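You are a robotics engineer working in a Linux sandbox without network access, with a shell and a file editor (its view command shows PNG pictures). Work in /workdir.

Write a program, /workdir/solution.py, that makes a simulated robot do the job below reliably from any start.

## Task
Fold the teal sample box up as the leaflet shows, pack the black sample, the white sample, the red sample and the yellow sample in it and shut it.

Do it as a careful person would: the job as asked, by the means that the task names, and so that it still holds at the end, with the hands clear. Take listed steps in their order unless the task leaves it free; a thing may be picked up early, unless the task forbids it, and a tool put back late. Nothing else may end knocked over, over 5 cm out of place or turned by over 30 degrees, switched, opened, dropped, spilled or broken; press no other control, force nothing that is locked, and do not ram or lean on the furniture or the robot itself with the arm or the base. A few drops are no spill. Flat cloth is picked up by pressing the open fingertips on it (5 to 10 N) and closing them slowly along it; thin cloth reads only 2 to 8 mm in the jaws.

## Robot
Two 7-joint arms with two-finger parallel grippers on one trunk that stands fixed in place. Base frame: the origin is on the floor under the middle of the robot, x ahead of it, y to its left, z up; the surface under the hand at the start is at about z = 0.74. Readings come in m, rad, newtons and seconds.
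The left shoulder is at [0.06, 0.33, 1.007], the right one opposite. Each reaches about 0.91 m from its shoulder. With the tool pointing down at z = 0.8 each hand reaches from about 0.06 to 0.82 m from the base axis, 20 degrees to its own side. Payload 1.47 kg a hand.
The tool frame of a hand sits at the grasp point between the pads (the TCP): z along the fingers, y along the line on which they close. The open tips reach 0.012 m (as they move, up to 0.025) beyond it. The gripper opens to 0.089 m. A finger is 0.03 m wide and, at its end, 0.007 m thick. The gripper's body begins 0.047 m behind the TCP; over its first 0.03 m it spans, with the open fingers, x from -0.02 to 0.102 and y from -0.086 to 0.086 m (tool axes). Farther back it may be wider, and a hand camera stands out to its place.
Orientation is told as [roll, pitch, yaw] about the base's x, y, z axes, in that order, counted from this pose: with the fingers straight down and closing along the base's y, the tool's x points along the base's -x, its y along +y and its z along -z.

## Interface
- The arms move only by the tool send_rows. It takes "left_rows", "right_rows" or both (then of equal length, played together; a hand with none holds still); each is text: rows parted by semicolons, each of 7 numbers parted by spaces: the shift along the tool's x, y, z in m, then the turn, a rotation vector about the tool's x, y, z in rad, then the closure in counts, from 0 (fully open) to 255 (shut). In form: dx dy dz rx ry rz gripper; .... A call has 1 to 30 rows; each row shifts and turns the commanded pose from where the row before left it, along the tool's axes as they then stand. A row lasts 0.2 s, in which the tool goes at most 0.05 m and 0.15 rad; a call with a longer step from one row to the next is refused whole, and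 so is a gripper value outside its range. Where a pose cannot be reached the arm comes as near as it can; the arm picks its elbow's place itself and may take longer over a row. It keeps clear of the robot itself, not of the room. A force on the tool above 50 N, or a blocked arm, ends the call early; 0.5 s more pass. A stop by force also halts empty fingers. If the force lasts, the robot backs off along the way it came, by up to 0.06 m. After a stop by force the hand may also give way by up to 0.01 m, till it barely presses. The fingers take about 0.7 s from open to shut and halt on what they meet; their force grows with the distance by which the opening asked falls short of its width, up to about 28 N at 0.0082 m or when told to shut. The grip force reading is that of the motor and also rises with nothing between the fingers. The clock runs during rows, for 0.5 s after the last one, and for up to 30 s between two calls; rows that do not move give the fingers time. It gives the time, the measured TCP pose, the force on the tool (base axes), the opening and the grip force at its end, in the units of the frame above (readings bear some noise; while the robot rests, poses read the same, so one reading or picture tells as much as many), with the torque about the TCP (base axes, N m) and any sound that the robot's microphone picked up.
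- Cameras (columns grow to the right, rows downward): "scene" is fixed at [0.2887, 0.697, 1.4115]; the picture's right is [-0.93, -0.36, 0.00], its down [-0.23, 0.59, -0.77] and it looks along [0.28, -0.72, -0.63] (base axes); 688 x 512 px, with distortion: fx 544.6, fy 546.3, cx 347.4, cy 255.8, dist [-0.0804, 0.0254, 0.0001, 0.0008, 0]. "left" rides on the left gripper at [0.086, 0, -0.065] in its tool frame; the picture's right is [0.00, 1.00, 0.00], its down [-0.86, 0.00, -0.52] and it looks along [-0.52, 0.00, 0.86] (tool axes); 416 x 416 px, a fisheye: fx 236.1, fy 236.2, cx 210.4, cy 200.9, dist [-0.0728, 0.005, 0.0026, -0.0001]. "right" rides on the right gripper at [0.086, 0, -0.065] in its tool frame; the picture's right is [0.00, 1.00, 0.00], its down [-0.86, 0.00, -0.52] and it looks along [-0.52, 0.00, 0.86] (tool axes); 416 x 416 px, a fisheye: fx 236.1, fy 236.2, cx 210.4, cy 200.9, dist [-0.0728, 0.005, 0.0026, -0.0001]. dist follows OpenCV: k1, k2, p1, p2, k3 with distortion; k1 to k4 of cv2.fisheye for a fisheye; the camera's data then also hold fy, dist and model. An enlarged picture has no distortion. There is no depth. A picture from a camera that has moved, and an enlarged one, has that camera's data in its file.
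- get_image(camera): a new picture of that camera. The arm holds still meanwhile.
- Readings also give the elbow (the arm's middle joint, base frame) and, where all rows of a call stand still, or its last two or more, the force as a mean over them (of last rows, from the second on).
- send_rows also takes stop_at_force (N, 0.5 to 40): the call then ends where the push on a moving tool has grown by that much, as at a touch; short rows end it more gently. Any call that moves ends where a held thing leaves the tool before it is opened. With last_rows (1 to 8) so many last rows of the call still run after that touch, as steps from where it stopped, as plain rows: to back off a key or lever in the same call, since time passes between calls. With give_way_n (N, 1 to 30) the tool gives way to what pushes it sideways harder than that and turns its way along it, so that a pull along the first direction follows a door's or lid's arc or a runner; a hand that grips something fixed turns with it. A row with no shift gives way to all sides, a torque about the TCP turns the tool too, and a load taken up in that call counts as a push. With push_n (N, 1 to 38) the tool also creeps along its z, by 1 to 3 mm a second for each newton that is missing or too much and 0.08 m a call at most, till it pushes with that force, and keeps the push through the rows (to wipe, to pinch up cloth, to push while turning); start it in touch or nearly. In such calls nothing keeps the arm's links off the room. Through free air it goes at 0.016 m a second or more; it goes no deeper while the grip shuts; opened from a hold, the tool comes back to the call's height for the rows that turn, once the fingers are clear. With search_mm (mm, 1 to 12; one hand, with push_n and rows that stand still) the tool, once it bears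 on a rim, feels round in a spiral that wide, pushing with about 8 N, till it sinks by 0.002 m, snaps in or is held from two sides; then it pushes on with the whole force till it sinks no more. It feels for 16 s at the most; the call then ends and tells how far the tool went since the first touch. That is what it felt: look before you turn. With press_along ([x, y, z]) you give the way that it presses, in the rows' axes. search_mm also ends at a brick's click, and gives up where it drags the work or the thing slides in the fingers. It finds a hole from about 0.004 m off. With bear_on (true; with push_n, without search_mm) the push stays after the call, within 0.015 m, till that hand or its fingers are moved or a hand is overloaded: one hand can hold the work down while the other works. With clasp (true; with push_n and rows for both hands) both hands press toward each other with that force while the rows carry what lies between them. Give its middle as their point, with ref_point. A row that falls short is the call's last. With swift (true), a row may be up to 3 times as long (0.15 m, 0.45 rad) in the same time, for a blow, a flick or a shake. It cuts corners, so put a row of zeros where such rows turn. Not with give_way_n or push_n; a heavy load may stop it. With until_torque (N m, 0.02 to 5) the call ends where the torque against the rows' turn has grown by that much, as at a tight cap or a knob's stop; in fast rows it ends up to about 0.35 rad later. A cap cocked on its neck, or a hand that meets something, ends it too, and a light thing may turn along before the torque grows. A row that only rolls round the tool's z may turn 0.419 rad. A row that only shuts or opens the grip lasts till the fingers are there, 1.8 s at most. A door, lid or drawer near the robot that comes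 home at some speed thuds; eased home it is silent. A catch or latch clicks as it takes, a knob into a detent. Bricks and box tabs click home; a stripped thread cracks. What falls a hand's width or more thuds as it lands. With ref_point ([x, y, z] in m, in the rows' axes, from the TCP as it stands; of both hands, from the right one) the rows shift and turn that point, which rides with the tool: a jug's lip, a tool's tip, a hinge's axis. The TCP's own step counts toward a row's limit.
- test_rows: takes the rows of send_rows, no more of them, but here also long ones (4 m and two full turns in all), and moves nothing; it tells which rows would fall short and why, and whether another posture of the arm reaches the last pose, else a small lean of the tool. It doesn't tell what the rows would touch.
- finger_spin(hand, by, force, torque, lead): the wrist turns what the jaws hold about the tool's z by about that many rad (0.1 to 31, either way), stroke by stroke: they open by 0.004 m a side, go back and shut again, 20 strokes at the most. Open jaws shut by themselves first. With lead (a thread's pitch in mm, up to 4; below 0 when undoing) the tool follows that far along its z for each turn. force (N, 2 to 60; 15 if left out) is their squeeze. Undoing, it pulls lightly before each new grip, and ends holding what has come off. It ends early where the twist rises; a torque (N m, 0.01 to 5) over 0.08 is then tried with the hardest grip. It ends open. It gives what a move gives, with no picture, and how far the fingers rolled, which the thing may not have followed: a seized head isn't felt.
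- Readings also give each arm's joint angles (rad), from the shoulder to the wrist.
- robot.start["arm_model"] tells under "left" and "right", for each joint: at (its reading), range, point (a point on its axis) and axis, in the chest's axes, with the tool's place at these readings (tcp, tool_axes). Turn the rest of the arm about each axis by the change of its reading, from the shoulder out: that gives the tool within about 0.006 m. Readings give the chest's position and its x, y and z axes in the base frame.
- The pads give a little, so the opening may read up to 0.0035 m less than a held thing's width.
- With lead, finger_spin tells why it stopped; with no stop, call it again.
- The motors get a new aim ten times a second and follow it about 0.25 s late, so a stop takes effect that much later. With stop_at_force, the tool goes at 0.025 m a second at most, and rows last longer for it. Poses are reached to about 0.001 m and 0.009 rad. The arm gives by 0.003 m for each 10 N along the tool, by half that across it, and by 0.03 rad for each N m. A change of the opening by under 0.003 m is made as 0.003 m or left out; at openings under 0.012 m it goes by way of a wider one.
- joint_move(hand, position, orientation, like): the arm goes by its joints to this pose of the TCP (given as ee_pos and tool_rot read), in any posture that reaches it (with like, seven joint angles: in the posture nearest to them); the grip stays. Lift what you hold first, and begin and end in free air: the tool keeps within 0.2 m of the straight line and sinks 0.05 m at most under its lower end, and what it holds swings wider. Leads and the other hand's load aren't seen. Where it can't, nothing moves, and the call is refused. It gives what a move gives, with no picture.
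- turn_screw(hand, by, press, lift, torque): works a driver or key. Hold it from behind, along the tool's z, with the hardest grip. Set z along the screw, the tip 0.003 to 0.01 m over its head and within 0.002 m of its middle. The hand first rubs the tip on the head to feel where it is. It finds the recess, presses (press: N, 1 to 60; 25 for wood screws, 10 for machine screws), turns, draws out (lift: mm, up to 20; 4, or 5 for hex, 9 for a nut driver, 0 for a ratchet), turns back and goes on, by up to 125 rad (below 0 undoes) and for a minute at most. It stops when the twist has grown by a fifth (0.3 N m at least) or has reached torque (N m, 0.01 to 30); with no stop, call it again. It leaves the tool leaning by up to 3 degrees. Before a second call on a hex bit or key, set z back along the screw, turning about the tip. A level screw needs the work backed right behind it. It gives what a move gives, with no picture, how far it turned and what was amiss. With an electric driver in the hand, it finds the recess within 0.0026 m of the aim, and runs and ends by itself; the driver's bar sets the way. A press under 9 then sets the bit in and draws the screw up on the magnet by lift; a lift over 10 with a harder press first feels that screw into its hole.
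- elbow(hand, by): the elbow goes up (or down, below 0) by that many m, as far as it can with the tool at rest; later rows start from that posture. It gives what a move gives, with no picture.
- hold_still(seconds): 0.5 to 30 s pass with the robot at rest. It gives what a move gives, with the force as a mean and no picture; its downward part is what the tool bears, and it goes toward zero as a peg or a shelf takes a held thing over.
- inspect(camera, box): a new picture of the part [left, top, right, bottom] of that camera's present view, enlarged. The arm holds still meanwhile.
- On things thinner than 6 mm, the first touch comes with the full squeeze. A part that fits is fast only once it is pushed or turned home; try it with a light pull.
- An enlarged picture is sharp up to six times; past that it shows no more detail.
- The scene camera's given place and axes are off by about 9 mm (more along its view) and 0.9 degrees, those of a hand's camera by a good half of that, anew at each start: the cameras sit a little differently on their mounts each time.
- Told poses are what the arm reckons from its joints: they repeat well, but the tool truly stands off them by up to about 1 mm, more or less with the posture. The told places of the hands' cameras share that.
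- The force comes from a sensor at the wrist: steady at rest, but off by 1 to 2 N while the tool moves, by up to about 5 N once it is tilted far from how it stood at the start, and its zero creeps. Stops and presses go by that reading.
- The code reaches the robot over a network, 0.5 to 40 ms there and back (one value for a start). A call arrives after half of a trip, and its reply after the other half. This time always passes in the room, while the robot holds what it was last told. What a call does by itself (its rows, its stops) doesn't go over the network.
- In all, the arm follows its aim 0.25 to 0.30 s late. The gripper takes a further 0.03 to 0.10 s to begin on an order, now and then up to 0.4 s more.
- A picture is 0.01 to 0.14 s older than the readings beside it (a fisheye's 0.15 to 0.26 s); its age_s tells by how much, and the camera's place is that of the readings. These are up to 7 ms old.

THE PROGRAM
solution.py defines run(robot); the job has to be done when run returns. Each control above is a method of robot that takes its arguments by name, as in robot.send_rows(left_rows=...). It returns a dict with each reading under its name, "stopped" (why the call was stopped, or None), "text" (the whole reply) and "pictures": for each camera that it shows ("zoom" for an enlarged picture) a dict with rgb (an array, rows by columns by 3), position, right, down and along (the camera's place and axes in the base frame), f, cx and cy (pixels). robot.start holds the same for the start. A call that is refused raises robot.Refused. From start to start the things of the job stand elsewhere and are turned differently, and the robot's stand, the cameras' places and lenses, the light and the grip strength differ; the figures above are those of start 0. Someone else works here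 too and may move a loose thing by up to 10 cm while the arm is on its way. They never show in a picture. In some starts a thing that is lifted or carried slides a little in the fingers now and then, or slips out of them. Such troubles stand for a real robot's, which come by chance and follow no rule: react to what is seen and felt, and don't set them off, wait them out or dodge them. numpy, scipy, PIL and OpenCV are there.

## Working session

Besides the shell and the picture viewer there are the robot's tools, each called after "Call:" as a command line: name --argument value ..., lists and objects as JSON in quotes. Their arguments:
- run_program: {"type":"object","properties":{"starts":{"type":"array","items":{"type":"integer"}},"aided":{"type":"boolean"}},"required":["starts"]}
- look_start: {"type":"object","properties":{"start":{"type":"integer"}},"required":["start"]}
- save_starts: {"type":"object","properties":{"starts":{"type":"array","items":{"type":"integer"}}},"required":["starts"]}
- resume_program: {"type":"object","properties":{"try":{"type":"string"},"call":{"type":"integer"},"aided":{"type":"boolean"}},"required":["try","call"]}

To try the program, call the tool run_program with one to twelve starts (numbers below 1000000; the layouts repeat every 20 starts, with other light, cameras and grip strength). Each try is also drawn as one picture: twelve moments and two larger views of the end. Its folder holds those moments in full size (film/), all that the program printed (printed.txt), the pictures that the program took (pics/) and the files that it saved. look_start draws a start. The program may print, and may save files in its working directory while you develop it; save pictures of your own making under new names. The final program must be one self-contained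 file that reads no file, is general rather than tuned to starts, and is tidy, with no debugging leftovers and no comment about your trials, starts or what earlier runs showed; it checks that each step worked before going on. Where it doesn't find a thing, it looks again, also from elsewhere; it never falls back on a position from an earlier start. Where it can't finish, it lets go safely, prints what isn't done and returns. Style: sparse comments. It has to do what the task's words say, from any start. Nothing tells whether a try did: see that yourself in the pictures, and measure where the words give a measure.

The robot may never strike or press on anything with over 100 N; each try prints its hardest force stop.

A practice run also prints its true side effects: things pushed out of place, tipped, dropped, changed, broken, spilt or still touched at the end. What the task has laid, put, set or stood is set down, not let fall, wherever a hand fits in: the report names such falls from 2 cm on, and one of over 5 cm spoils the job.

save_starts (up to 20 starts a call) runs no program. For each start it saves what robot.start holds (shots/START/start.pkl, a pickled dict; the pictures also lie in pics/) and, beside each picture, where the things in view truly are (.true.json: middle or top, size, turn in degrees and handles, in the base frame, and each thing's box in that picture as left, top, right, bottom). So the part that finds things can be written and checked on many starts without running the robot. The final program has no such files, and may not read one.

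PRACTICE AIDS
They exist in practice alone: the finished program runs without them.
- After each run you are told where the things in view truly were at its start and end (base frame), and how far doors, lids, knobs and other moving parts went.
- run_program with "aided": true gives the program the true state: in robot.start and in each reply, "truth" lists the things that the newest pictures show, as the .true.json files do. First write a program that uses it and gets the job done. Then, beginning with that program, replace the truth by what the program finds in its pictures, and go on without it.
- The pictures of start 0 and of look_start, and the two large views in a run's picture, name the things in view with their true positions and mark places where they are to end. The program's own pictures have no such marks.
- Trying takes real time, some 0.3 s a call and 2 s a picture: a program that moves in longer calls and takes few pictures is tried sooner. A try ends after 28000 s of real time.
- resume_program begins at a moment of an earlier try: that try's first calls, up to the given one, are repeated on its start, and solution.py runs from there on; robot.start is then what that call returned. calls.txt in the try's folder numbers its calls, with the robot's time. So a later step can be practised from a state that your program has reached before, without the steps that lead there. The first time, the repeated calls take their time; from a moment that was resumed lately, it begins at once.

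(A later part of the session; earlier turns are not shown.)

View /workdir/v/all0.png

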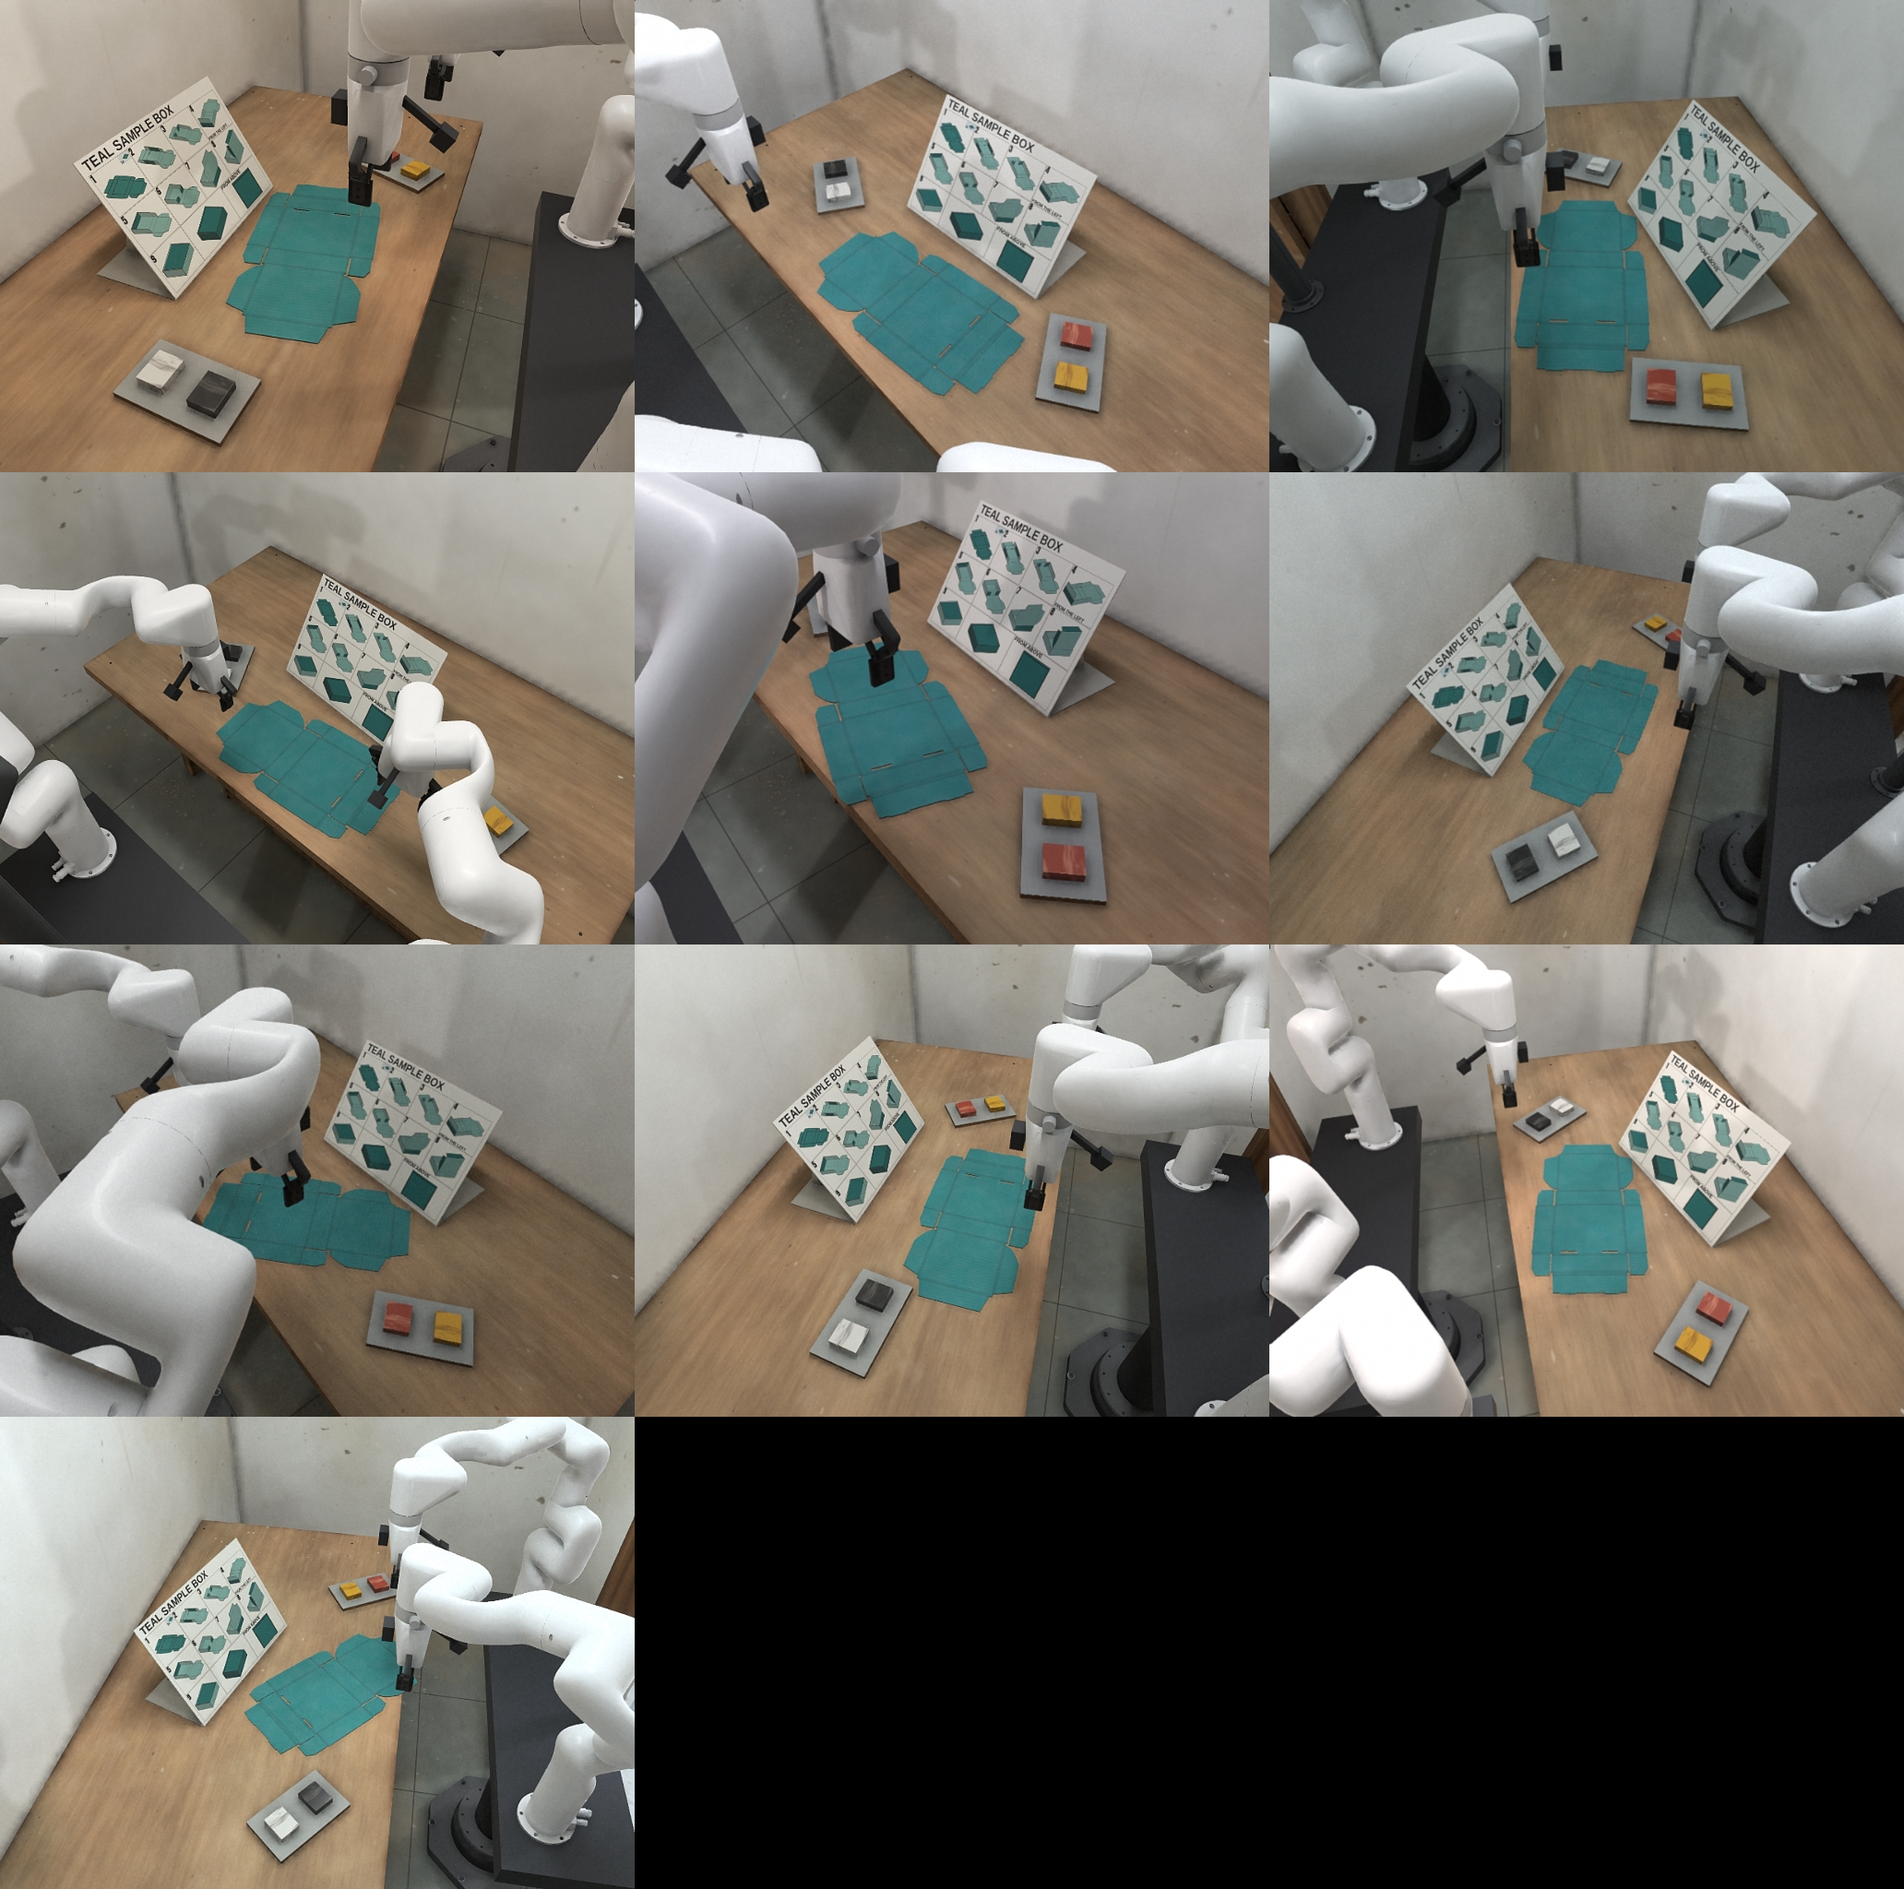

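View /workdir/v/all1.png

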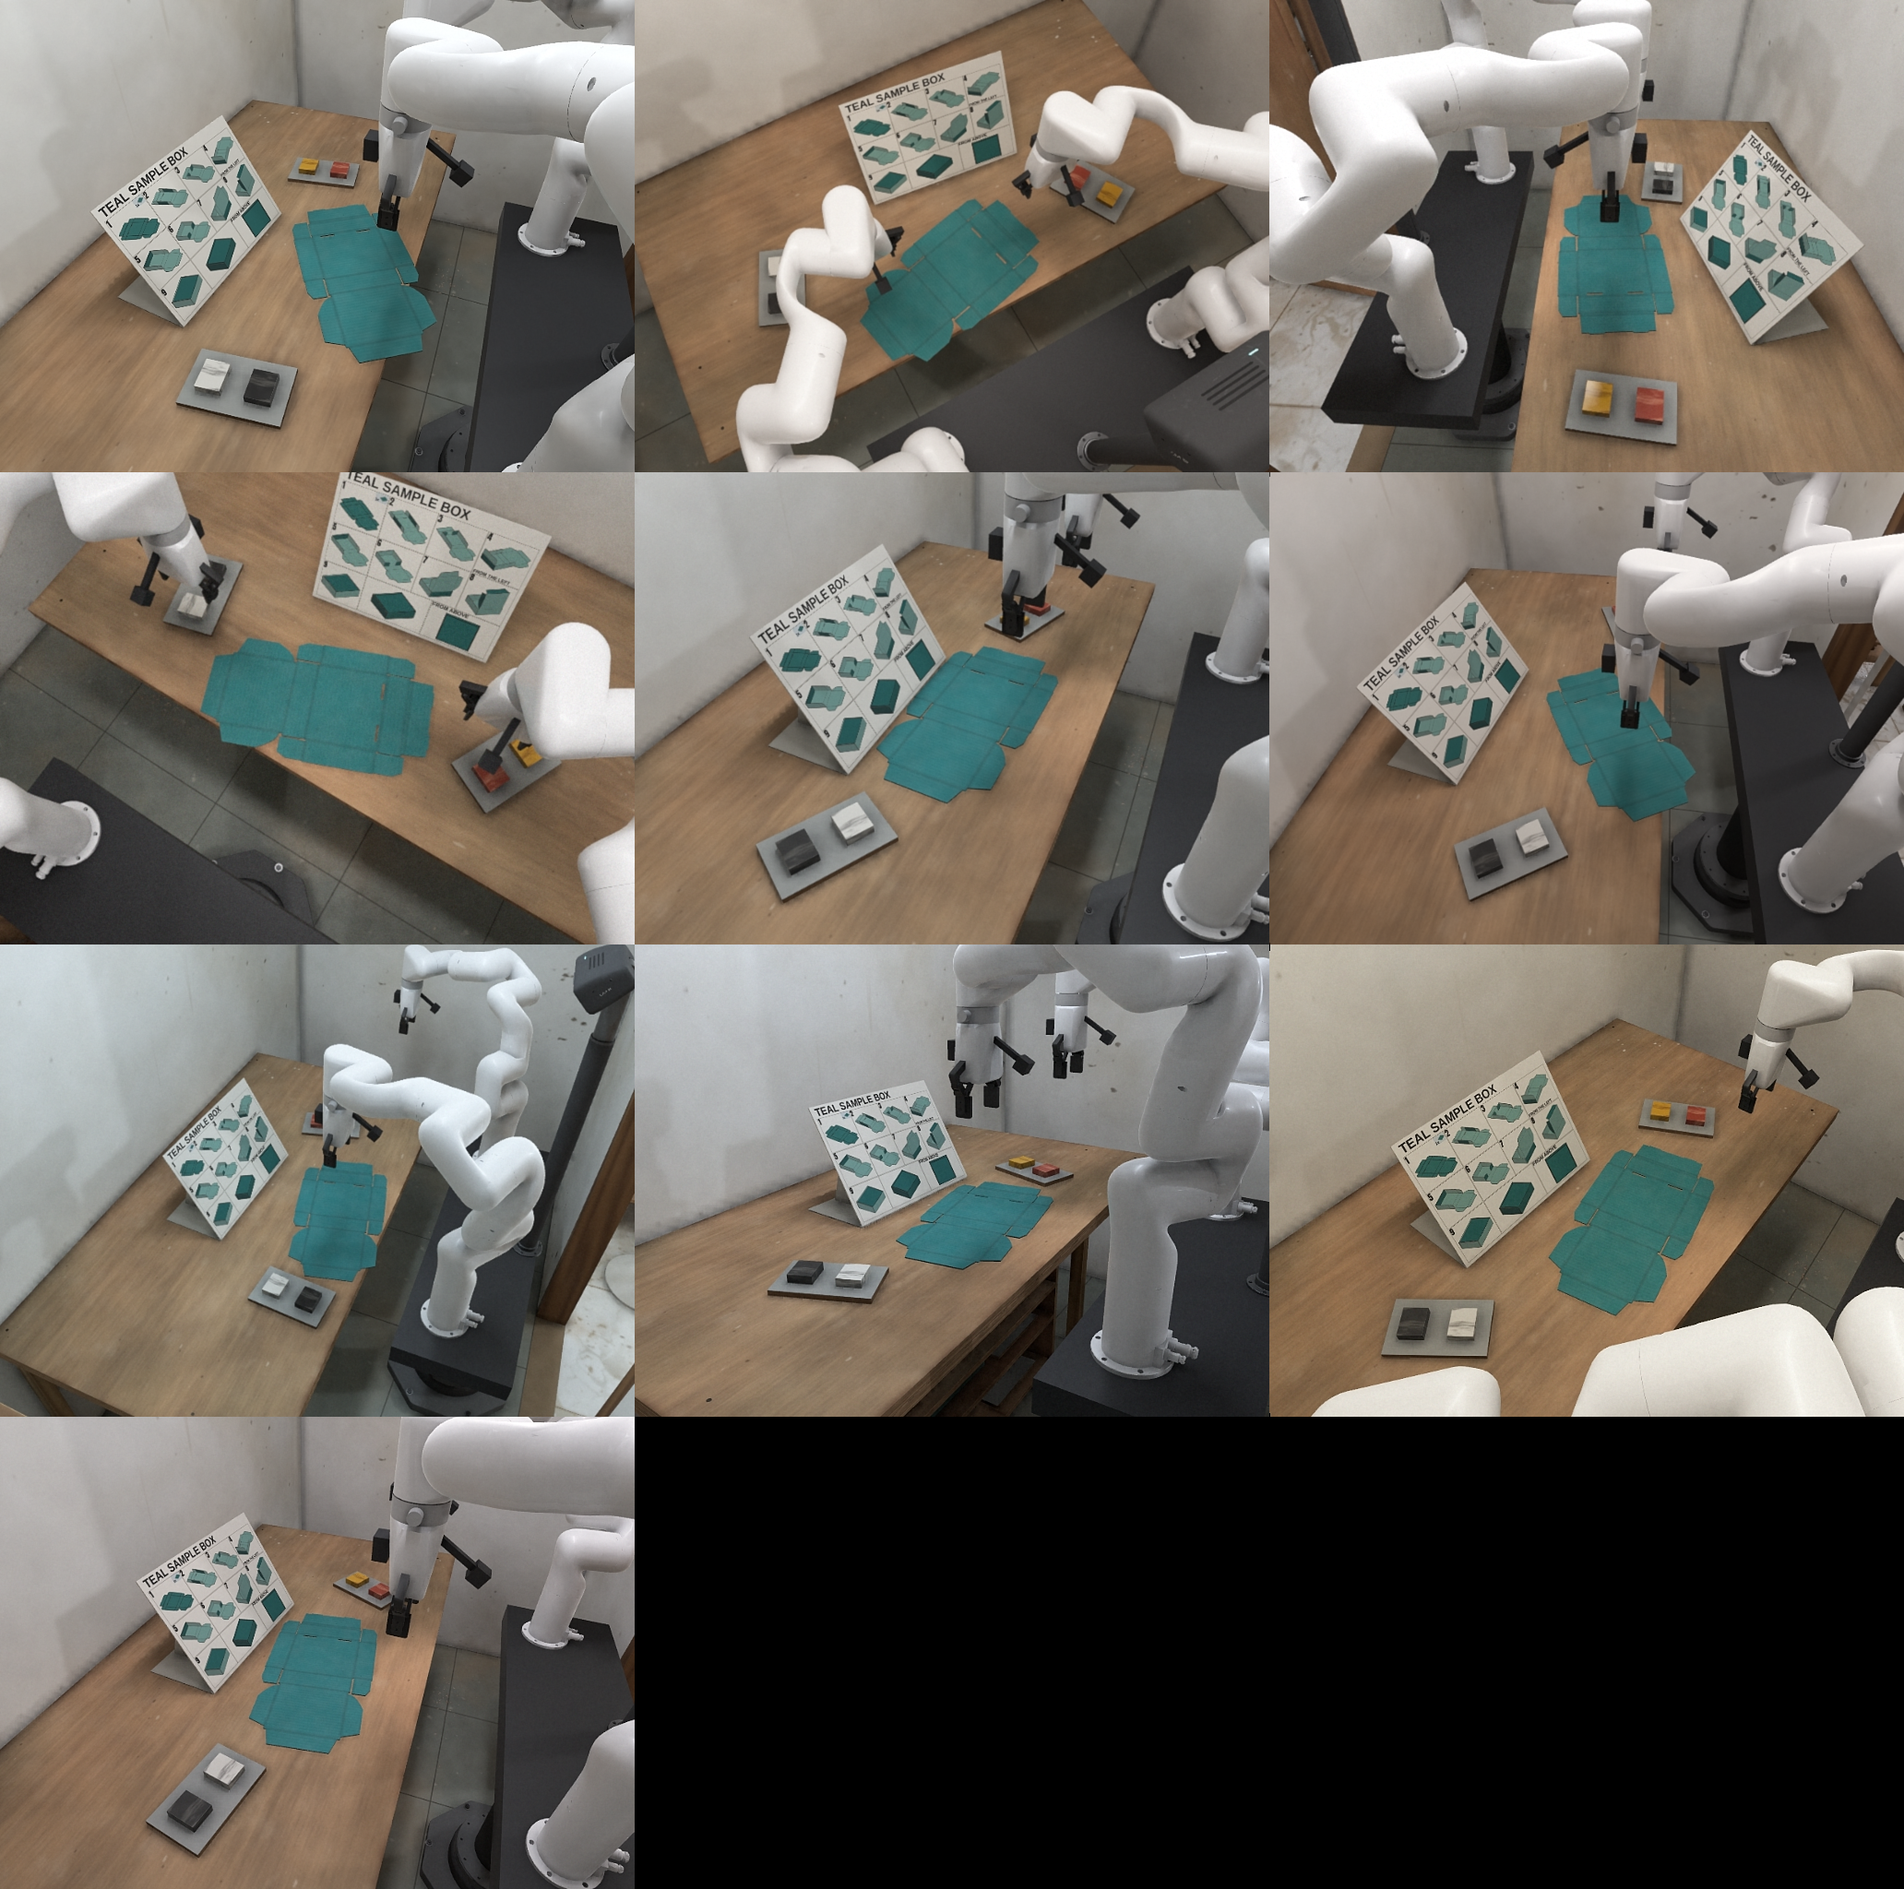

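```bash
cd /workdir; python3 -c "
import json,pickle
for s in range(20):
    T={}
    for c in ['scene','left','right']:
        for t in json.load(open(f'shots/{s}/pics/000_{c}.true.json'))['things']: T[t['name']]=t
    d=pickle.load(open(f'shots/{s}/start.pkl','rb'))
    b=T['teal sample box']
    print(s,b['centre'],b['size'],b['yaw'],T['teal sample box inside']['size'], 'chest',d['chest position'], 'L',d['left_ee_pos'],'R',d['right_ee_pos'], 'cam',d['pictures']['scene']['position'])
    print('     ',[(n.split()[0],t['centre'][:2],t['yaw'],t['size']) for n,t in T.items() if not n.startswith('teal')])
    if s==0: print(list(T))
"
```

```text
0 [0.625, -0.105, 0.741] [0.173, 0.153, 0.003] 11.0 [0.146, 0.116] chest [0.0001, 0.0001, 1.007] L [0.4484, 0.1141, 1.0426] R [0.4172, -0.2006, 1.0727] cam [0.2887 0.697  1.4115]
      [('black', [0.61, 0.351], -93.0, [0.06, 0.05, 0.018]), ('white', [0.705, 0.346], -93.0, [0.06, 0.05, 0.018]), ('red', [0.564, -0.443], 68.0, [0.06, 0.05, 0.018]), ('yellow', [0.475, -0.408], 68.0, [0.06, 0.05, 0.018])]
['teal sample box', 'black sample', 'teal sample box inside', 'white sample', 'red sample', 'yellow sample', 'teal sample box left lid wing', 'teal sample box lid flap', 'teal sample box lid', 'teal sample box left back ear', 'teal sample box left front ear', 'teal sample box left side', 'teal sample box back wall', 'teal sample box right lid wing', 'teal sample box front wall', 'teal sample box wall top']
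1 [0.588, -0.136, 0.741] [0.173, 0.153, 0.003] 7.0 [0.146, 0.116] chest [0.0, 0.0, 1.007] L [0.3763, 0.1088, 1.0775] R [0.3272, -0.6282, 1.0114] cam [ 0.1775 -0.6431  1.6962]
      [('black', [0.697, 0.398], 151.0, [0.06, 0.05, 0.018]), ('white', [0.651, 0.314], 151.0, [0.06, 0.05, 0.018]), ('red', [0.76, -0.378], 123.0, [0.06, 0.05, 0.018]), ('yellow', [0.679, -0.429], 123.0, [0.06, 0.05, 0.018])]
2 [0.505, -0.062, 0.741] [0.173, 0.153, 0.003] -9.0 [0.146, 0.116] chest [0.0001, 0.0001, 1.0071] L [0.4374, 0.1523, 1.0634] R [0.4142, -0.2044, 1.0681] cam [ 0.4532 -0.6613  1.5128]
      [('black', [0.507, 0.409], -118.0, [0.06, 0.05, 0.018]), ('white', [0.592, 0.364], -118.0, [0.06, 0.05, 0.018]), ('red', [0.615, -0.298], -103.0, [0.06, 0.05, 0.018]), ('yellow', [0.709, -0.319], -103.0, [0.06, 0.05, 0.018])]
3 [0.577, 0.066, 0.741] [0.173, 0.153, 0.003] 4.0 [0.146, 0.116] chest [0.0001, -0.0001, 1.007] L [0.4503, 0.2868, 0.9868] R [0.5249, -0.1819, 0.9809] cam [-0.035  -0.4688  1.9607]
      [('black', [0.708, 0.544], 120.0, [0.06, 0.05, 0.018]), ('white', [0.625, 0.496], 120.0, [0.06, 0.05, 0.018]), ('red', [0.632, -0.313], -101.0, [0.06, 0.05, 0.018]), ('yellow', [0.726, -0.332], -101.0, [0.06, 0.05, 0.018]), ('parts', [0.679, -0.322], -101.0, [0.12, 0.2, 0.012])]
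4 [0.553, -0.038, 0.741] [0.173, 0.153, 0.003] -18.0 [0.146, 0.116] chest [0.0002, 0.0001, 1.0071] L [0.442, 0.6768, 1.0229] R [0.4305, -0.1701, 1.0431] cam [ 0.1558 -0.6883  1.4367]
      [('black', [0.7, 0.467], 159.0, [0.06, 0.05, 0.018]), ('white', [0.665, 0.378], 159.0, [0.06, 0.05, 0.018]), ('red', [0.576, -0.429], -45.0, [0.06, 0.05, 0.018]), ('yellow', [0.644, -0.361], -45.0, [0.06, 0.05, 0.018]), ('parts', [0.61, -0.395], -45.0, [0.12, 0.2, 0.012])]
5 [0.648, 0.006, 0.741] [0.173, 0.153, 0.003] -2.0 [0.146, 0.116] chest [-0.0002, 0.0001, 1.0069] L [0.4185, 0.1982, 1.0477] R [0.4481, -0.115, 1.0231] cam [0.4099 0.7007 1.5665]
      [('black', [0.654, 0.483], 139.0, [0.06, 0.05, 0.018]), ('white', [0.592, 0.411], 139.0, [0.06, 0.05, 0.018]), ('red', [0.512, -0.341], -120.0, [0.06, 0.05, 0.018]), ('yellow', [0.596, -0.388], -120.0, [0.06, 0.05, 0.018]), ('parts', [0.554, -0.364], -120.0, [0.12, 0.2, 0.012])]
6 [0.518, -0.021, 0.741] [0.173, 0.153, 0.003] -137.0 [0.146, 0.116] chest [-0.0001, -0.0, 1.007] L [0.4361, 0.1541, 0.9993] R [0.4065, -0.2212, 1.0835] cam [ 0.1695 -0.6433  1.5545]
      [('black', [0.706, 0.353], 46.0, [0.06, 0.05, 0.018]), ('white', [0.637, 0.419], 46.0, [0.06, 0.05, 0.018]), ('red', [0.546, -0.397], -140.0, [0.06, 0.05, 0.018]), ('yellow', [0.608, -0.47], -140.0, [0.06, 0.05, 0.018])]
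7 [0.582, -0.102, 0.741] [0.173, 0.153, 0.003] -1.0 [0.146, 0.116] chest [-0.0, 0.0001, 1.0071] L [0.4566, 0.0738, 0.9935] R [0.4337, -0.2565, 1.0234] cam [0.4544 0.6138 1.5037]
      [('black', [0.731, 0.239], -7.0, [0.06, 0.05, 0.018]), ('white', [0.742, 0.334], -7.0, [0.06, 0.05, 0.018]), ('red', [0.716, -0.438], 122.0, [0.06, 0.05, 0.018]), ('yellow', [0.634, -0.489], 122.0, [0.06, 0.05, 0.018])]
8 [0.586, -0.149, 0.741] [0.173, 0.153, 0.003] -13.0 [0.146, 0.116] chest [-0.0001, 0.0001, 1.0069] L [0.4471, 0.1204, 0.9798] R [0.3038, -0.6476, 0.9806] cam [ 0.4199 -0.8421  1.6269]
      [('black', [0.527, 0.264], -57.0, [0.06, 0.05, 0.018]), ('white', [0.608, 0.316], -57.0, [0.06, 0.05, 0.018]), ('red', [0.787, -0.43], 132.0, [0.06, 0.05, 0.018]), ('yellow', [0.715, -0.495], 132.0, [0.06, 0.05, 0.018]), ('parts', [0.568, 0.29], -57.0, [0.12, 0.2, 0.012])]
9 [0.616, 0.076, 0.741] [0.173, 0.153, 0.003] 138.0 [0.146, 0.116] chest [-0.0002, -0.0002, 1.0071] L [0.4132, 0.2079, 1.0351] R [0.4501, -0.1078, 1.0376] cam [0.4602 0.9866 1.8318]
      [('black', [0.57, 0.374], -38.0, [0.06, 0.05, 0.018]), ('white', [0.629, 0.45], -38.0, [0.06, 0.05, 0.018]), ('red', [0.507, -0.409], -58.0, [0.06, 0.05, 0.018]), ('yellow', [0.589, -0.358], -58.0, [0.06, 0.05, 0.018]), ('parts', [0.6, 0.412], -38.0, [0.12, 0.2, 0.012])]
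10 [0.507, -0.115, 0.741] [0.173, 0.153, 0.003] 33.0 [0.146, 0.116] chest [-0.0, -0.0001, 1.0069] L [0.3836, 0.0755, 1.0604] R [0.4198, -0.1947, 1.0678] cam [0.2886 0.6385 1.4864]
      [('black', [0.544, 0.305], -82.0, [0.06, 0.05, 0.018]), ('white', [0.639, 0.319], -82.0, [0.06, 0.05, 0.018]), ('red', [0.646, -0.419], -81.0, [0.06, 0.05, 0.018]), ('yellow', [0.741, -0.405], -81.0, [0.06, 0.05, 0.018])]
11 [0.444, 0.036, 0.741] [0.173, 0.153, 0.003] 13.0 [0.146, 0.116] chest [0.0001, -0.0, 1.007] L [0.4661, 0.2609, 1.0206] R [0.4388, -0.1466, 1.0382] cam [0.0255 0.2742 2.1327]
      [('black', [0.571, 0.506], -112.0, [0.06, 0.05, 0.018]), ('white', [0.66, 0.47], -112.0, [0.06, 0.05, 0.018]), ('red', [0.51, -0.336], 119.0, [0.06, 0.05, 0.018]), ('yellow', [0.426, -0.383], 119.0, [0.06, 0.05, 0.018])]
12 [0.43, -0.089, 0.741] [0.173, 0.153, 0.003] 3.0 [0.146, 0.116] chest [0.0001, -0.0, 1.007] L [0.4527, 0.0962, 1.0234] R [0.4116, -0.2125, 1.0623] cam [ 0.3989 -0.8045  1.5149]
      [('black', [0.583, 0.238], -8.0, [0.06, 0.05, 0.018]), ('white', [0.596, 0.333], -8.0, [0.06, 0.05, 0.018]), ('red', [0.492, -0.441], 83.0, [0.06, 0.05, 0.018]), ('yellow', [0.397, -0.429], 83.0, [0.06, 0.05, 0.018])]
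13 [0.578, -0.01, 0.741] [0.173, 0.153, 0.003] 21.0 [0.146, 0.116] chest [-0.0001, -0.0, 1.007] L [0.5515, 0.315, 0.9929] R [0.592, -0.2655, 0.991] cam [ 0.2428 -0.1354  1.7654]
      [('black', [0.694, 0.426], 103.0, [0.06, 0.05, 0.018]), ('white', [0.601, 0.405], 103.0, [0.06, 0.05, 0.018]), ('red', [0.597, -0.332], -118.0, [0.06, 0.05, 0.018]), ('yellow', [0.682, -0.377], -118.0, [0.06, 0.05, 0.018]), ('parts', [0.648, 0.416], 103.0, [0.12, 0.2, 0.012])]
14 [0.555, 0.015, 0.741] [0.173, 0.153, 0.003] -1.0 [0.146, 0.116] chest [-0.0001, 0.0, 1.007] L [0.4267, 0.1809, 1.0598] R [0.4341, -0.1604, 1.0256] cam [0.223  0.8343 1.4371]
      [('black', [0.654, 0.528], 151.0, [0.06, 0.05, 0.018]), ('white', [0.607, 0.444], 151.0, [0.06, 0.05, 0.018]), ('red', [0.57, -0.375], -17.0, [0.06, 0.05, 0.018]), ('yellow', [0.599, -0.284], -17.0, [0.06, 0.05, 0.018]), ('parts', [0.585, -0.329], -17.0, [0.12, 0.2, 0.012])]
15 [0.499, -0.054, 0.741] [0.173, 0.153, 0.003] 29.0 [0.146, 0.116] chest [0.0002, 0.0001, 1.0073] L [0.4393, 0.146, 0.9896] R [0.3953, -0.2409, 1.0827] cam [0.4464 0.6817 1.5178]
      [('black', [0.688, 0.377], 124.0, [0.06, 0.05, 0.018]), ('white', [0.609, 0.323], 124.0, [0.06, 0.05, 0.018]), ('red', [0.499, -0.526], 19.0, [0.06, 0.05, 0.018]), ('yellow', [0.467, -0.436], 19.0, [0.06, 0.05, 0.018])]
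16 [0.457, 0.032, 0.741] [0.173, 0.153, 0.003] 14.0 [0.146, 0.116] chest [-0.0002, -0.0002, 1.0071] L [0.418, 0.1989, 1.078] R [0.4704, -0.6429, 1.0067] cam [0.05   1.2383 2.0011]
      [('black', [0.399, 0.427], -94.0, [0.06, 0.05, 0.018]), ('white', [0.495, 0.421], -94.0, [0.06, 0.05, 0.018]), ('red', [0.667, -0.288], 105.0, [0.06, 0.05, 0.018]), ('yellow', [0.574, -0.314], 105.0, [0.06, 0.05, 0.018]), ('parts', [0.447, 0.424], -94.0, [0.12, 0.2, 0.012])]
17 [0.54, -0.052, 0.741] [0.173, 0.153, 0.003] 9.0 [0.146, 0.116] chest [0.0, 0.0001, 1.0071] L [0.4196, 0.1949, 1.0603] R [0.4129, -0.2076, 1.0704] cam [-0.1242  1.0802  1.2865]
      [('black', [0.655, 0.442], 114.0, [0.06, 0.05, 0.018]), ('white', [0.568, 0.402], 114.0, [0.06, 0.05, 0.018]), ('red', [0.521, -0.339], -108.0, [0.06, 0.05, 0.018]), ('yellow', [0.612, -0.368], -108.0, [0.06, 0.05, 0.018])]
18 [0.634, -0.068, 0.741] [0.173, 0.153, 0.003] 12.0 [0.146, 0.116] chest [0.0001, 0.0001, 1.0071] L [0.4394, 0.6797, 0.9859] R [0.505, -0.2624, 0.9988] cam [0.2117 0.6704 1.6907]
      [('black', [0.789, 0.488], 129.0, [0.06, 0.05, 0.018]), ('white', [0.714, 0.428], 129.0, [0.06, 0.05, 0.018]), ('red', [0.694, -0.392], -63.0, [0.06, 0.05, 0.018]), ('yellow', [0.78, -0.348], -63.0, [0.06, 0.05, 0.018]), ('parts', [0.737, -0.37], -63.0, [0.12, 0.2, 0.012])]
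19 [0.62, -0.028, 0.741] [0.173, 0.153, 0.003] 10.0 [0.146, 0.116] chest [0.0, 0.0, 1.007] L [0.4061, 0.2222, 1.0823] R [0.4754, -0.2515, 1.0066] cam [0.3469 0.7766 1.4476]
      [('black', [0.687, 0.481], 171.0, [0.06, 0.05, 0.018]), ('white', [0.672, 0.387], 171.0, [0.06, 0.05, 0.018]), ('red', [0.548, -0.361], -115.0, [0.06, 0.05, 0.018]), ('yellow', [0.635, -0.402], -115.0, [0.06, 0.05, 0.018]), ('parts', [0.591, -0.382], -115.0, [0.12, 0.2, 0.012])]
```

```bash
cd /workdir; cat > solution.py <<'EOF'
import json, numpy as np
def run(robot):
    print(json.dumps(robot.start.get('truth'), default=str)[:6000])
    r=robot.inspect(camera='scene', box=[330,30,610,250])
    for box in ([345,10,445,110],[410,30,510,130],[480,50,580,150],[530,60,630,160],[335,60,435,160],[400,80,500,180],[470,90,570,190],[330,100,430,200],[400,110,500,210],[210,170,350,310],[300,170,440,330],[370,180,490,340]):
        r=robot.inspect(camera='scene', box=box)
        print(r['text'][:300], {k:(v if k!='rgb' else v.shape) for k,v in r['pictures']['zoom'].items()})
EOF
```

```text
(no output)
```

Call:
run_program --starts '[13]' --aided true

```text
start 13: the program ran to its end; ended at 0 s after 13 calls; force stops 0; side effects: none; picture: runs/002_start13/film.png
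truly, at the start (base frame, m): teal sample box middle [0.578, -0.01, 0.741], turned 21.0 degrees; black sample middle [0.694, 0.426, 0.761], turned 103.0 degrees; teal sample box inside top [0.577, -0.008, 0.743], turned 21.0 degrees; white sample middle [0.601, 0.405, 0.761], turned 103.0 degrees; red sample middle [0.597, -0.332, 0.761], turned -118.0 degrees; yellow sample middle [0.682, -0.377, 0.761], turned -118.0 degrees; parts board middle [0.639, -0.355, 0.746], turned -118.0 degrees; teal sample box lid flap middle [0.476, 0.259, 0.741], turned to 0.0 degrees (shut 90.0, open 0.0); teal sample box right lid wing middle [0.601, 0.212, 0.741], turned to 0.0 degrees (shut 90.0, open 0.0); teal sample box inner wall middle [0.633, -0.155, 0.741], turned to 0.0 degrees (shut 90.0, open 0.0); parts board middle [0.648, 0.416, 0.746], turned 103.0 degrees; teal sample box wall top middle [0.623, -0.13, 0.741], turned to -0.0 degrees (shut 90.0, open 0.0); teal sample box left front ear middle [0.511, -0.145, 0.741], turned to -0.0 degrees (shut 90.0, open 0.0); teal sample box lid middle [0.508, 0.174, 0.741], turned to 0.0 degrees (shut 90.0, open 0.0); teal sample box front wall middle [0.614, -0.104, 0.741], turned to -0.0 degrees (shut 90.0, open 0.0); teal sample box right back ear middle [0.645, 0.123, 0.741], turned to 0.0 degrees (shut 90.0, open 0.0)
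truly, at the end (base frame, m): teal sample box middle [0.578, -0.01, 0.741], turned 21.0 degrees; black sample middle [0.694, 0.426, 0.761], turned 103.0 degrees; teal sample box inside top [0.577, -0.008, 0.743], turned 21.0 degrees; white sample middle [0.601, 0.405, 0.761], turned 103.0 degrees; red sample middle [0.597, -0.332, 0.761], turned -118.0 degrees; yellow sample middle [0.682, -0.377, 0.761], turned -118.0 degrees; parts board middle [0.639, -0.355, 0.746], turned -118.0 degrees; teal sample box lid flap middle [0.476, 0.259, 0.741], turned to 0.0 degrees (shut 90.0, open 0.0); teal sample box right lid wing middle [0.601, 0.212, 0.741], turned to 0.0 degrees (shut 90.0, open 0.0); teal sample box inner wall middle [0.633, -0.155, 0.741], turned to 0.0 degrees (shut 90.0, open 0.0); parts board middle [0.648, 0.416, 0.746], turned 103.0 degrees; teal sample box wall top middle [0.623, -0.13, 0.741], turned to -0.0 degrees (shut 90.0, open 0.0); teal sample box left front ear middle [0.511, -0.145, 0.741], turned to -0.0 degrees (shut 90.0, open 0.0); teal sample box lid middle [0.508, 0.174, 0.741], turned to 0.0 degrees (shut 90.0, open 0.0); teal sample box front wall middle [0.614, -0.104, 0.741], turned to -0.0 degrees (shut 90.0, open 0.0); teal sample box right back ear middle [0.645, 0.123, 0.741], turned to 0.0 degrees (shut 90.0, open 0.0)
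truly, parts that move: teal sample box lid flap turns from 90 (shut) to 0 (open) degrees: 0 at the start, 0 to 0 on the way, 0 at the end; teal sample box right lid wing turns from 90 (shut) to 0 (open) degrees: 0 at the start, 0 to 0 on the way, 0 at the end; teal sample box inner wall turns from 90 (shut) to 0 (open) degrees: 0 at the start, 0 to 0 on the way, 0 at the end; teal sample box wall top turns from 90 (shut) to 0 (open) degrees: -0 at the start, -0 to -0 on the way, -0 at the end; teal sample box left front ear turns from 90 (shut) to 0 (open) degrees: -0 at the start, -0 to -0 on the way, -0 at the end; teal sample box lid turns from 90 (shut) to 0 (open) degrees: 0 at the start, 0 to 0 on the way, 0 at the end; teal sample box front wall turns from 90 (shut) to 0 (open) degrees: -0 at the start, -0 to -0 on the way, -0 at the end; teal sample box right back ear turns from 90 (shut) to 0 (open) degrees: 0 at the start, 0 to 0 on the way, 0 at the end
cy': 980.7, 'age_s': 0.039, 'rgb': (510, 688, 3)}
5.01 times; it has an f, cx and cy of its own {'position': array([ 0.2428, -0.1354,  1.7654]), 'right': array([ 0.5068, -0.8621,  0.    ]), 'down': array([-0.8133, -0.4781, -0.3317]), 'along': array([ 0.2859,  0.1681, -0.9434]), 'f': 2735.0, 'cx': 153.7, 'cy': 989.1, 'age_s': 0.026, 'rgb': (510, 688, 3)}
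5.00 times; it has an f, cx and cy of its own {'position': array([ 0.2428, -0.1354,  1.7654]), 'right': array([ 0.5068, -0.8621,  0.    ]), 'down': array([-0.8133, -0.4781, -0.3317]), 'along': array([ 0.2859,  0.1681, -0.9434]), 'f': 2728.2, 'cx': -174.2, 'cy': 887.6, 'age_s': 0.046, 'rgb': (510, 688, 3)}
4.97 times; it has an f, cx and cy of its own {'position': array([ 0.2428, -0.1354,  1.7654]), 'right': array([ 0.5068, -0.8621,  0.    ]), 'down': array([-0.8133, -0.4781, -0.3317]), 'along': array([ 0.2859,  0.1681, -0.9434]), 'f': 2714.7, 'cx': -526.0, 'cy': 837.4, 'age_s': 0.022, 'rgb': (510, 688, 3)}
5.05 times; it has an f, cx and cy of its own {'position': array([ 0.2428, -0.1354,  1.7654]), 'right': array([ 0.5068, -0.8621,  0.    ]), 'down': array([-0.8133, -0.4781, -0.3317]), 'along': array([ 0.2859,  0.1681, -0.9434]), 'f': 2760.3, 'cx': 177.9, 'cy': 791.1, 'age_s': 0.042, 'rgb': (510, 688, 3)}
5.03 times; it has an f, cx and cy of its own {'position': array([ 0.2428, -0.1354,  1.7654]), 'right': array([ 0.5068, -0.8621,  0.    ]), 'down': array([-0.8133, -0.4781, -0.3317]), 'along': array([ 0.2859,  0.1681, -0.9434]), 'f': 2748.7, 'cx': -176.8, 'cy': 739.7, 'age_s': 0.029, 'rgb': (510, 688, 3)}
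3.63 times; it has an f, cx and cy of its own {'position': array([ 0.2428, -0.1354,  1.7654]), 'right': array([ 0.5068, -0.8621,  0.    ]), 'down': array([-0.8133, -0.4781, -0.3317]), 'along': array([ 0.2859,  0.1681, -0.9434]), 'f': 1980.4, 'cx': 590.3, 'cy': 312.4, 'age_s': 0.039, 'rgb': (510, 688, 3)}
3.18 times; it has an f, cx and cy of its own {'position': array([ 0.2428, -0.1354,  1.7654]), 'right': array([ 0.5068, -0.8621,  0.    ]), 'down': array([-0.8133, -0.4781, -0.3317]), 'along': array([ 0.2859,  0.1681, -0.9434]), 'f': 1738.5, 'cx': 271.7, 'cy': 273.2, 'age_s': 0.026, 'rgb': (510, 688, 3)}
3.18 times; it has an f, cx and cy of its own {'position': array([ 0.2428, -0.1354,  1.7654]), 'right': array([ 0.5068, -0.8621,  0.    ]), 'down': array([-0.8133, -0.4781, -0.3317]), 'along': array([ 0.2859,  0.1681, -0.9434]), 'f': 1733.9, 'cx': 80.1, 'cy': 241.3, 'age_s': 0.046, 'rgb': (510, 688, 3)}
```

```bash
cd /workdir; ls runs/* runs/002_start13/pics; head -c 1500 runs/002_start13/printed.txt; cat runs/002_start13/calls.txt | head -5
```

```text
runs/002_start13:
calls.txt
film
film.png
pics
printed.txt
solution.py

runs/002_start13/pics:
000_left.json
000_left.png
000_right.json
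000_right.png
000_scene.json
000_scene.png
001_zoom.json
001_zoom.png
002_zoom.json
002_zoom.png
003_zoom.json
003_zoom.png
004_zoom.json
004_zoom.png
005_zoom.json
005_zoom.png
006_zoom.json
006_zoom.png
007_zoom.json
007_zoom.png
008_zoom.json
008_zoom.png
009_zoom.json
009_zoom.png
010_zoom.json
010_zoom.png
011_zoom.json
011_zoom.png
012_zoom.json
012_zoom.png
013_zoom.json
013_zoom.png
[{"name": "teal sample box", "centre": [0.578, -0.01, 0.741], "size": [0.173, 0.153, 0.003], "yaw": 21.0, "tilt": 0, "foot_top_z": [0.74, 0.743]}, {"name": "black sample", "centre": [0.694, 0.426, 0.761], "size": [0.06, 0.05, 0.018], "yaw": 103.0, "tilt": 0, "foot_top_z": [0.752, 0.77]}, {"name": "teal sample box inside", "top": [0.577, -0.008, 0.743], "size": [0.146, 0.116], "yaw": 21.0}, {"name": "white sample", "centre": [0.601, 0.405, 0.761], "size": [0.06, 0.05, 0.018], "yaw": 103.0, "tilt": 0, "foot_top_z": [0.752, 0.77]}, {"name": "red sample", "centre": [0.597, -0.332, 0.761], "size": [0.06, 0.05, 0.018], "yaw": -118.0, "tilt": 0, "foot_top_z": [0.752, 0.77]}, {"name": "yellow sample", "centre": [0.682, -0.377, 0.761], "size": [0.06, 0.05, 0.018], "yaw": -118.0, "tilt": 0, "foot_top_z": [0.752, 0.77]}, {"name": "parts board", "centre": [0.639, -0.355, 0.746], "size": [0.12, 0.2, 0.012], "yaw": -118.0, "tilt": 0, "foot_top_z": [0.74, 0.752]}, {"name": "teal sample box lid flap", "centre": [0.476, 0.259, 0.741], "handles": [[0.471, 0.27, 0.741]], "moves": "turns", "axis": [0.93, 0.36, 0.0], "pivot": [0.482, 0.24, 0.741], "now": 0.0, "shut_open": [90.0, 0.0]}, {"name": "teal sample box right lid wing", "centre": [0.601, 0.212, 0.741], "handles": [[0.609, 0.227, 0.741]], "moves": "turns", "axis": [0.36, -0.93, 0.0], "pivot": [0.584, 0.203, 0.741], "now": 0.0, "shut_open": [90.0, 0.0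]}, {"name": "teal sample box inner wall", "centre": [0.633, -0.155, 0.741], "handles": [[01 0.0 s inspect
2 0.1 s inspect
3 0.1 s inspect
4 0.1 s inspect
5 0.1 s inspect
```

View /workdir/runs/002_start13/pics/001_zoom.png

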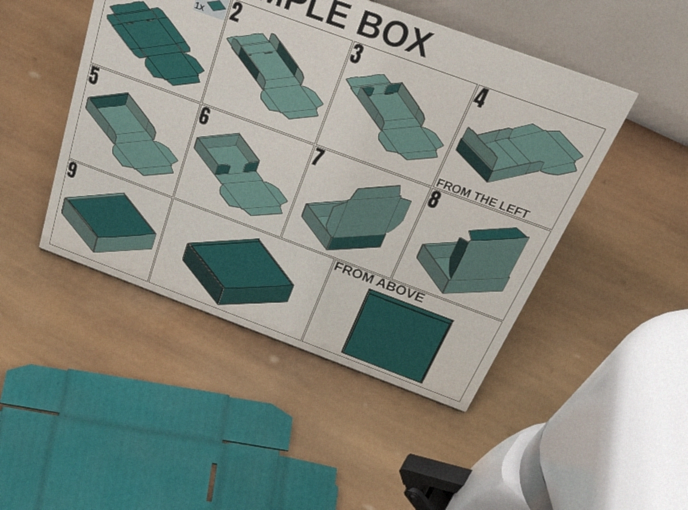

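```bash
cd /workdir; python3 -c "
from PIL import Image
W=Image.new('RGB',(688*3,510*3))
for i in range(9):
    W.paste(Image.open(f'runs/002_start13/pics/{i+2:03d}_zoom.png'),(688*(i%3),510*(i//3)))
W.save('v/leaf.png')
W=Image.new('RGB',(688*3,510))
for i in range(3):
    W.paste(Image.open(f'runs/002_start13/pics/{i+11:03d}_zoom.png'),(688*(i%3),510*(i//3)))
W.save('v/blank.png')
"
```

```text
(no output)
```

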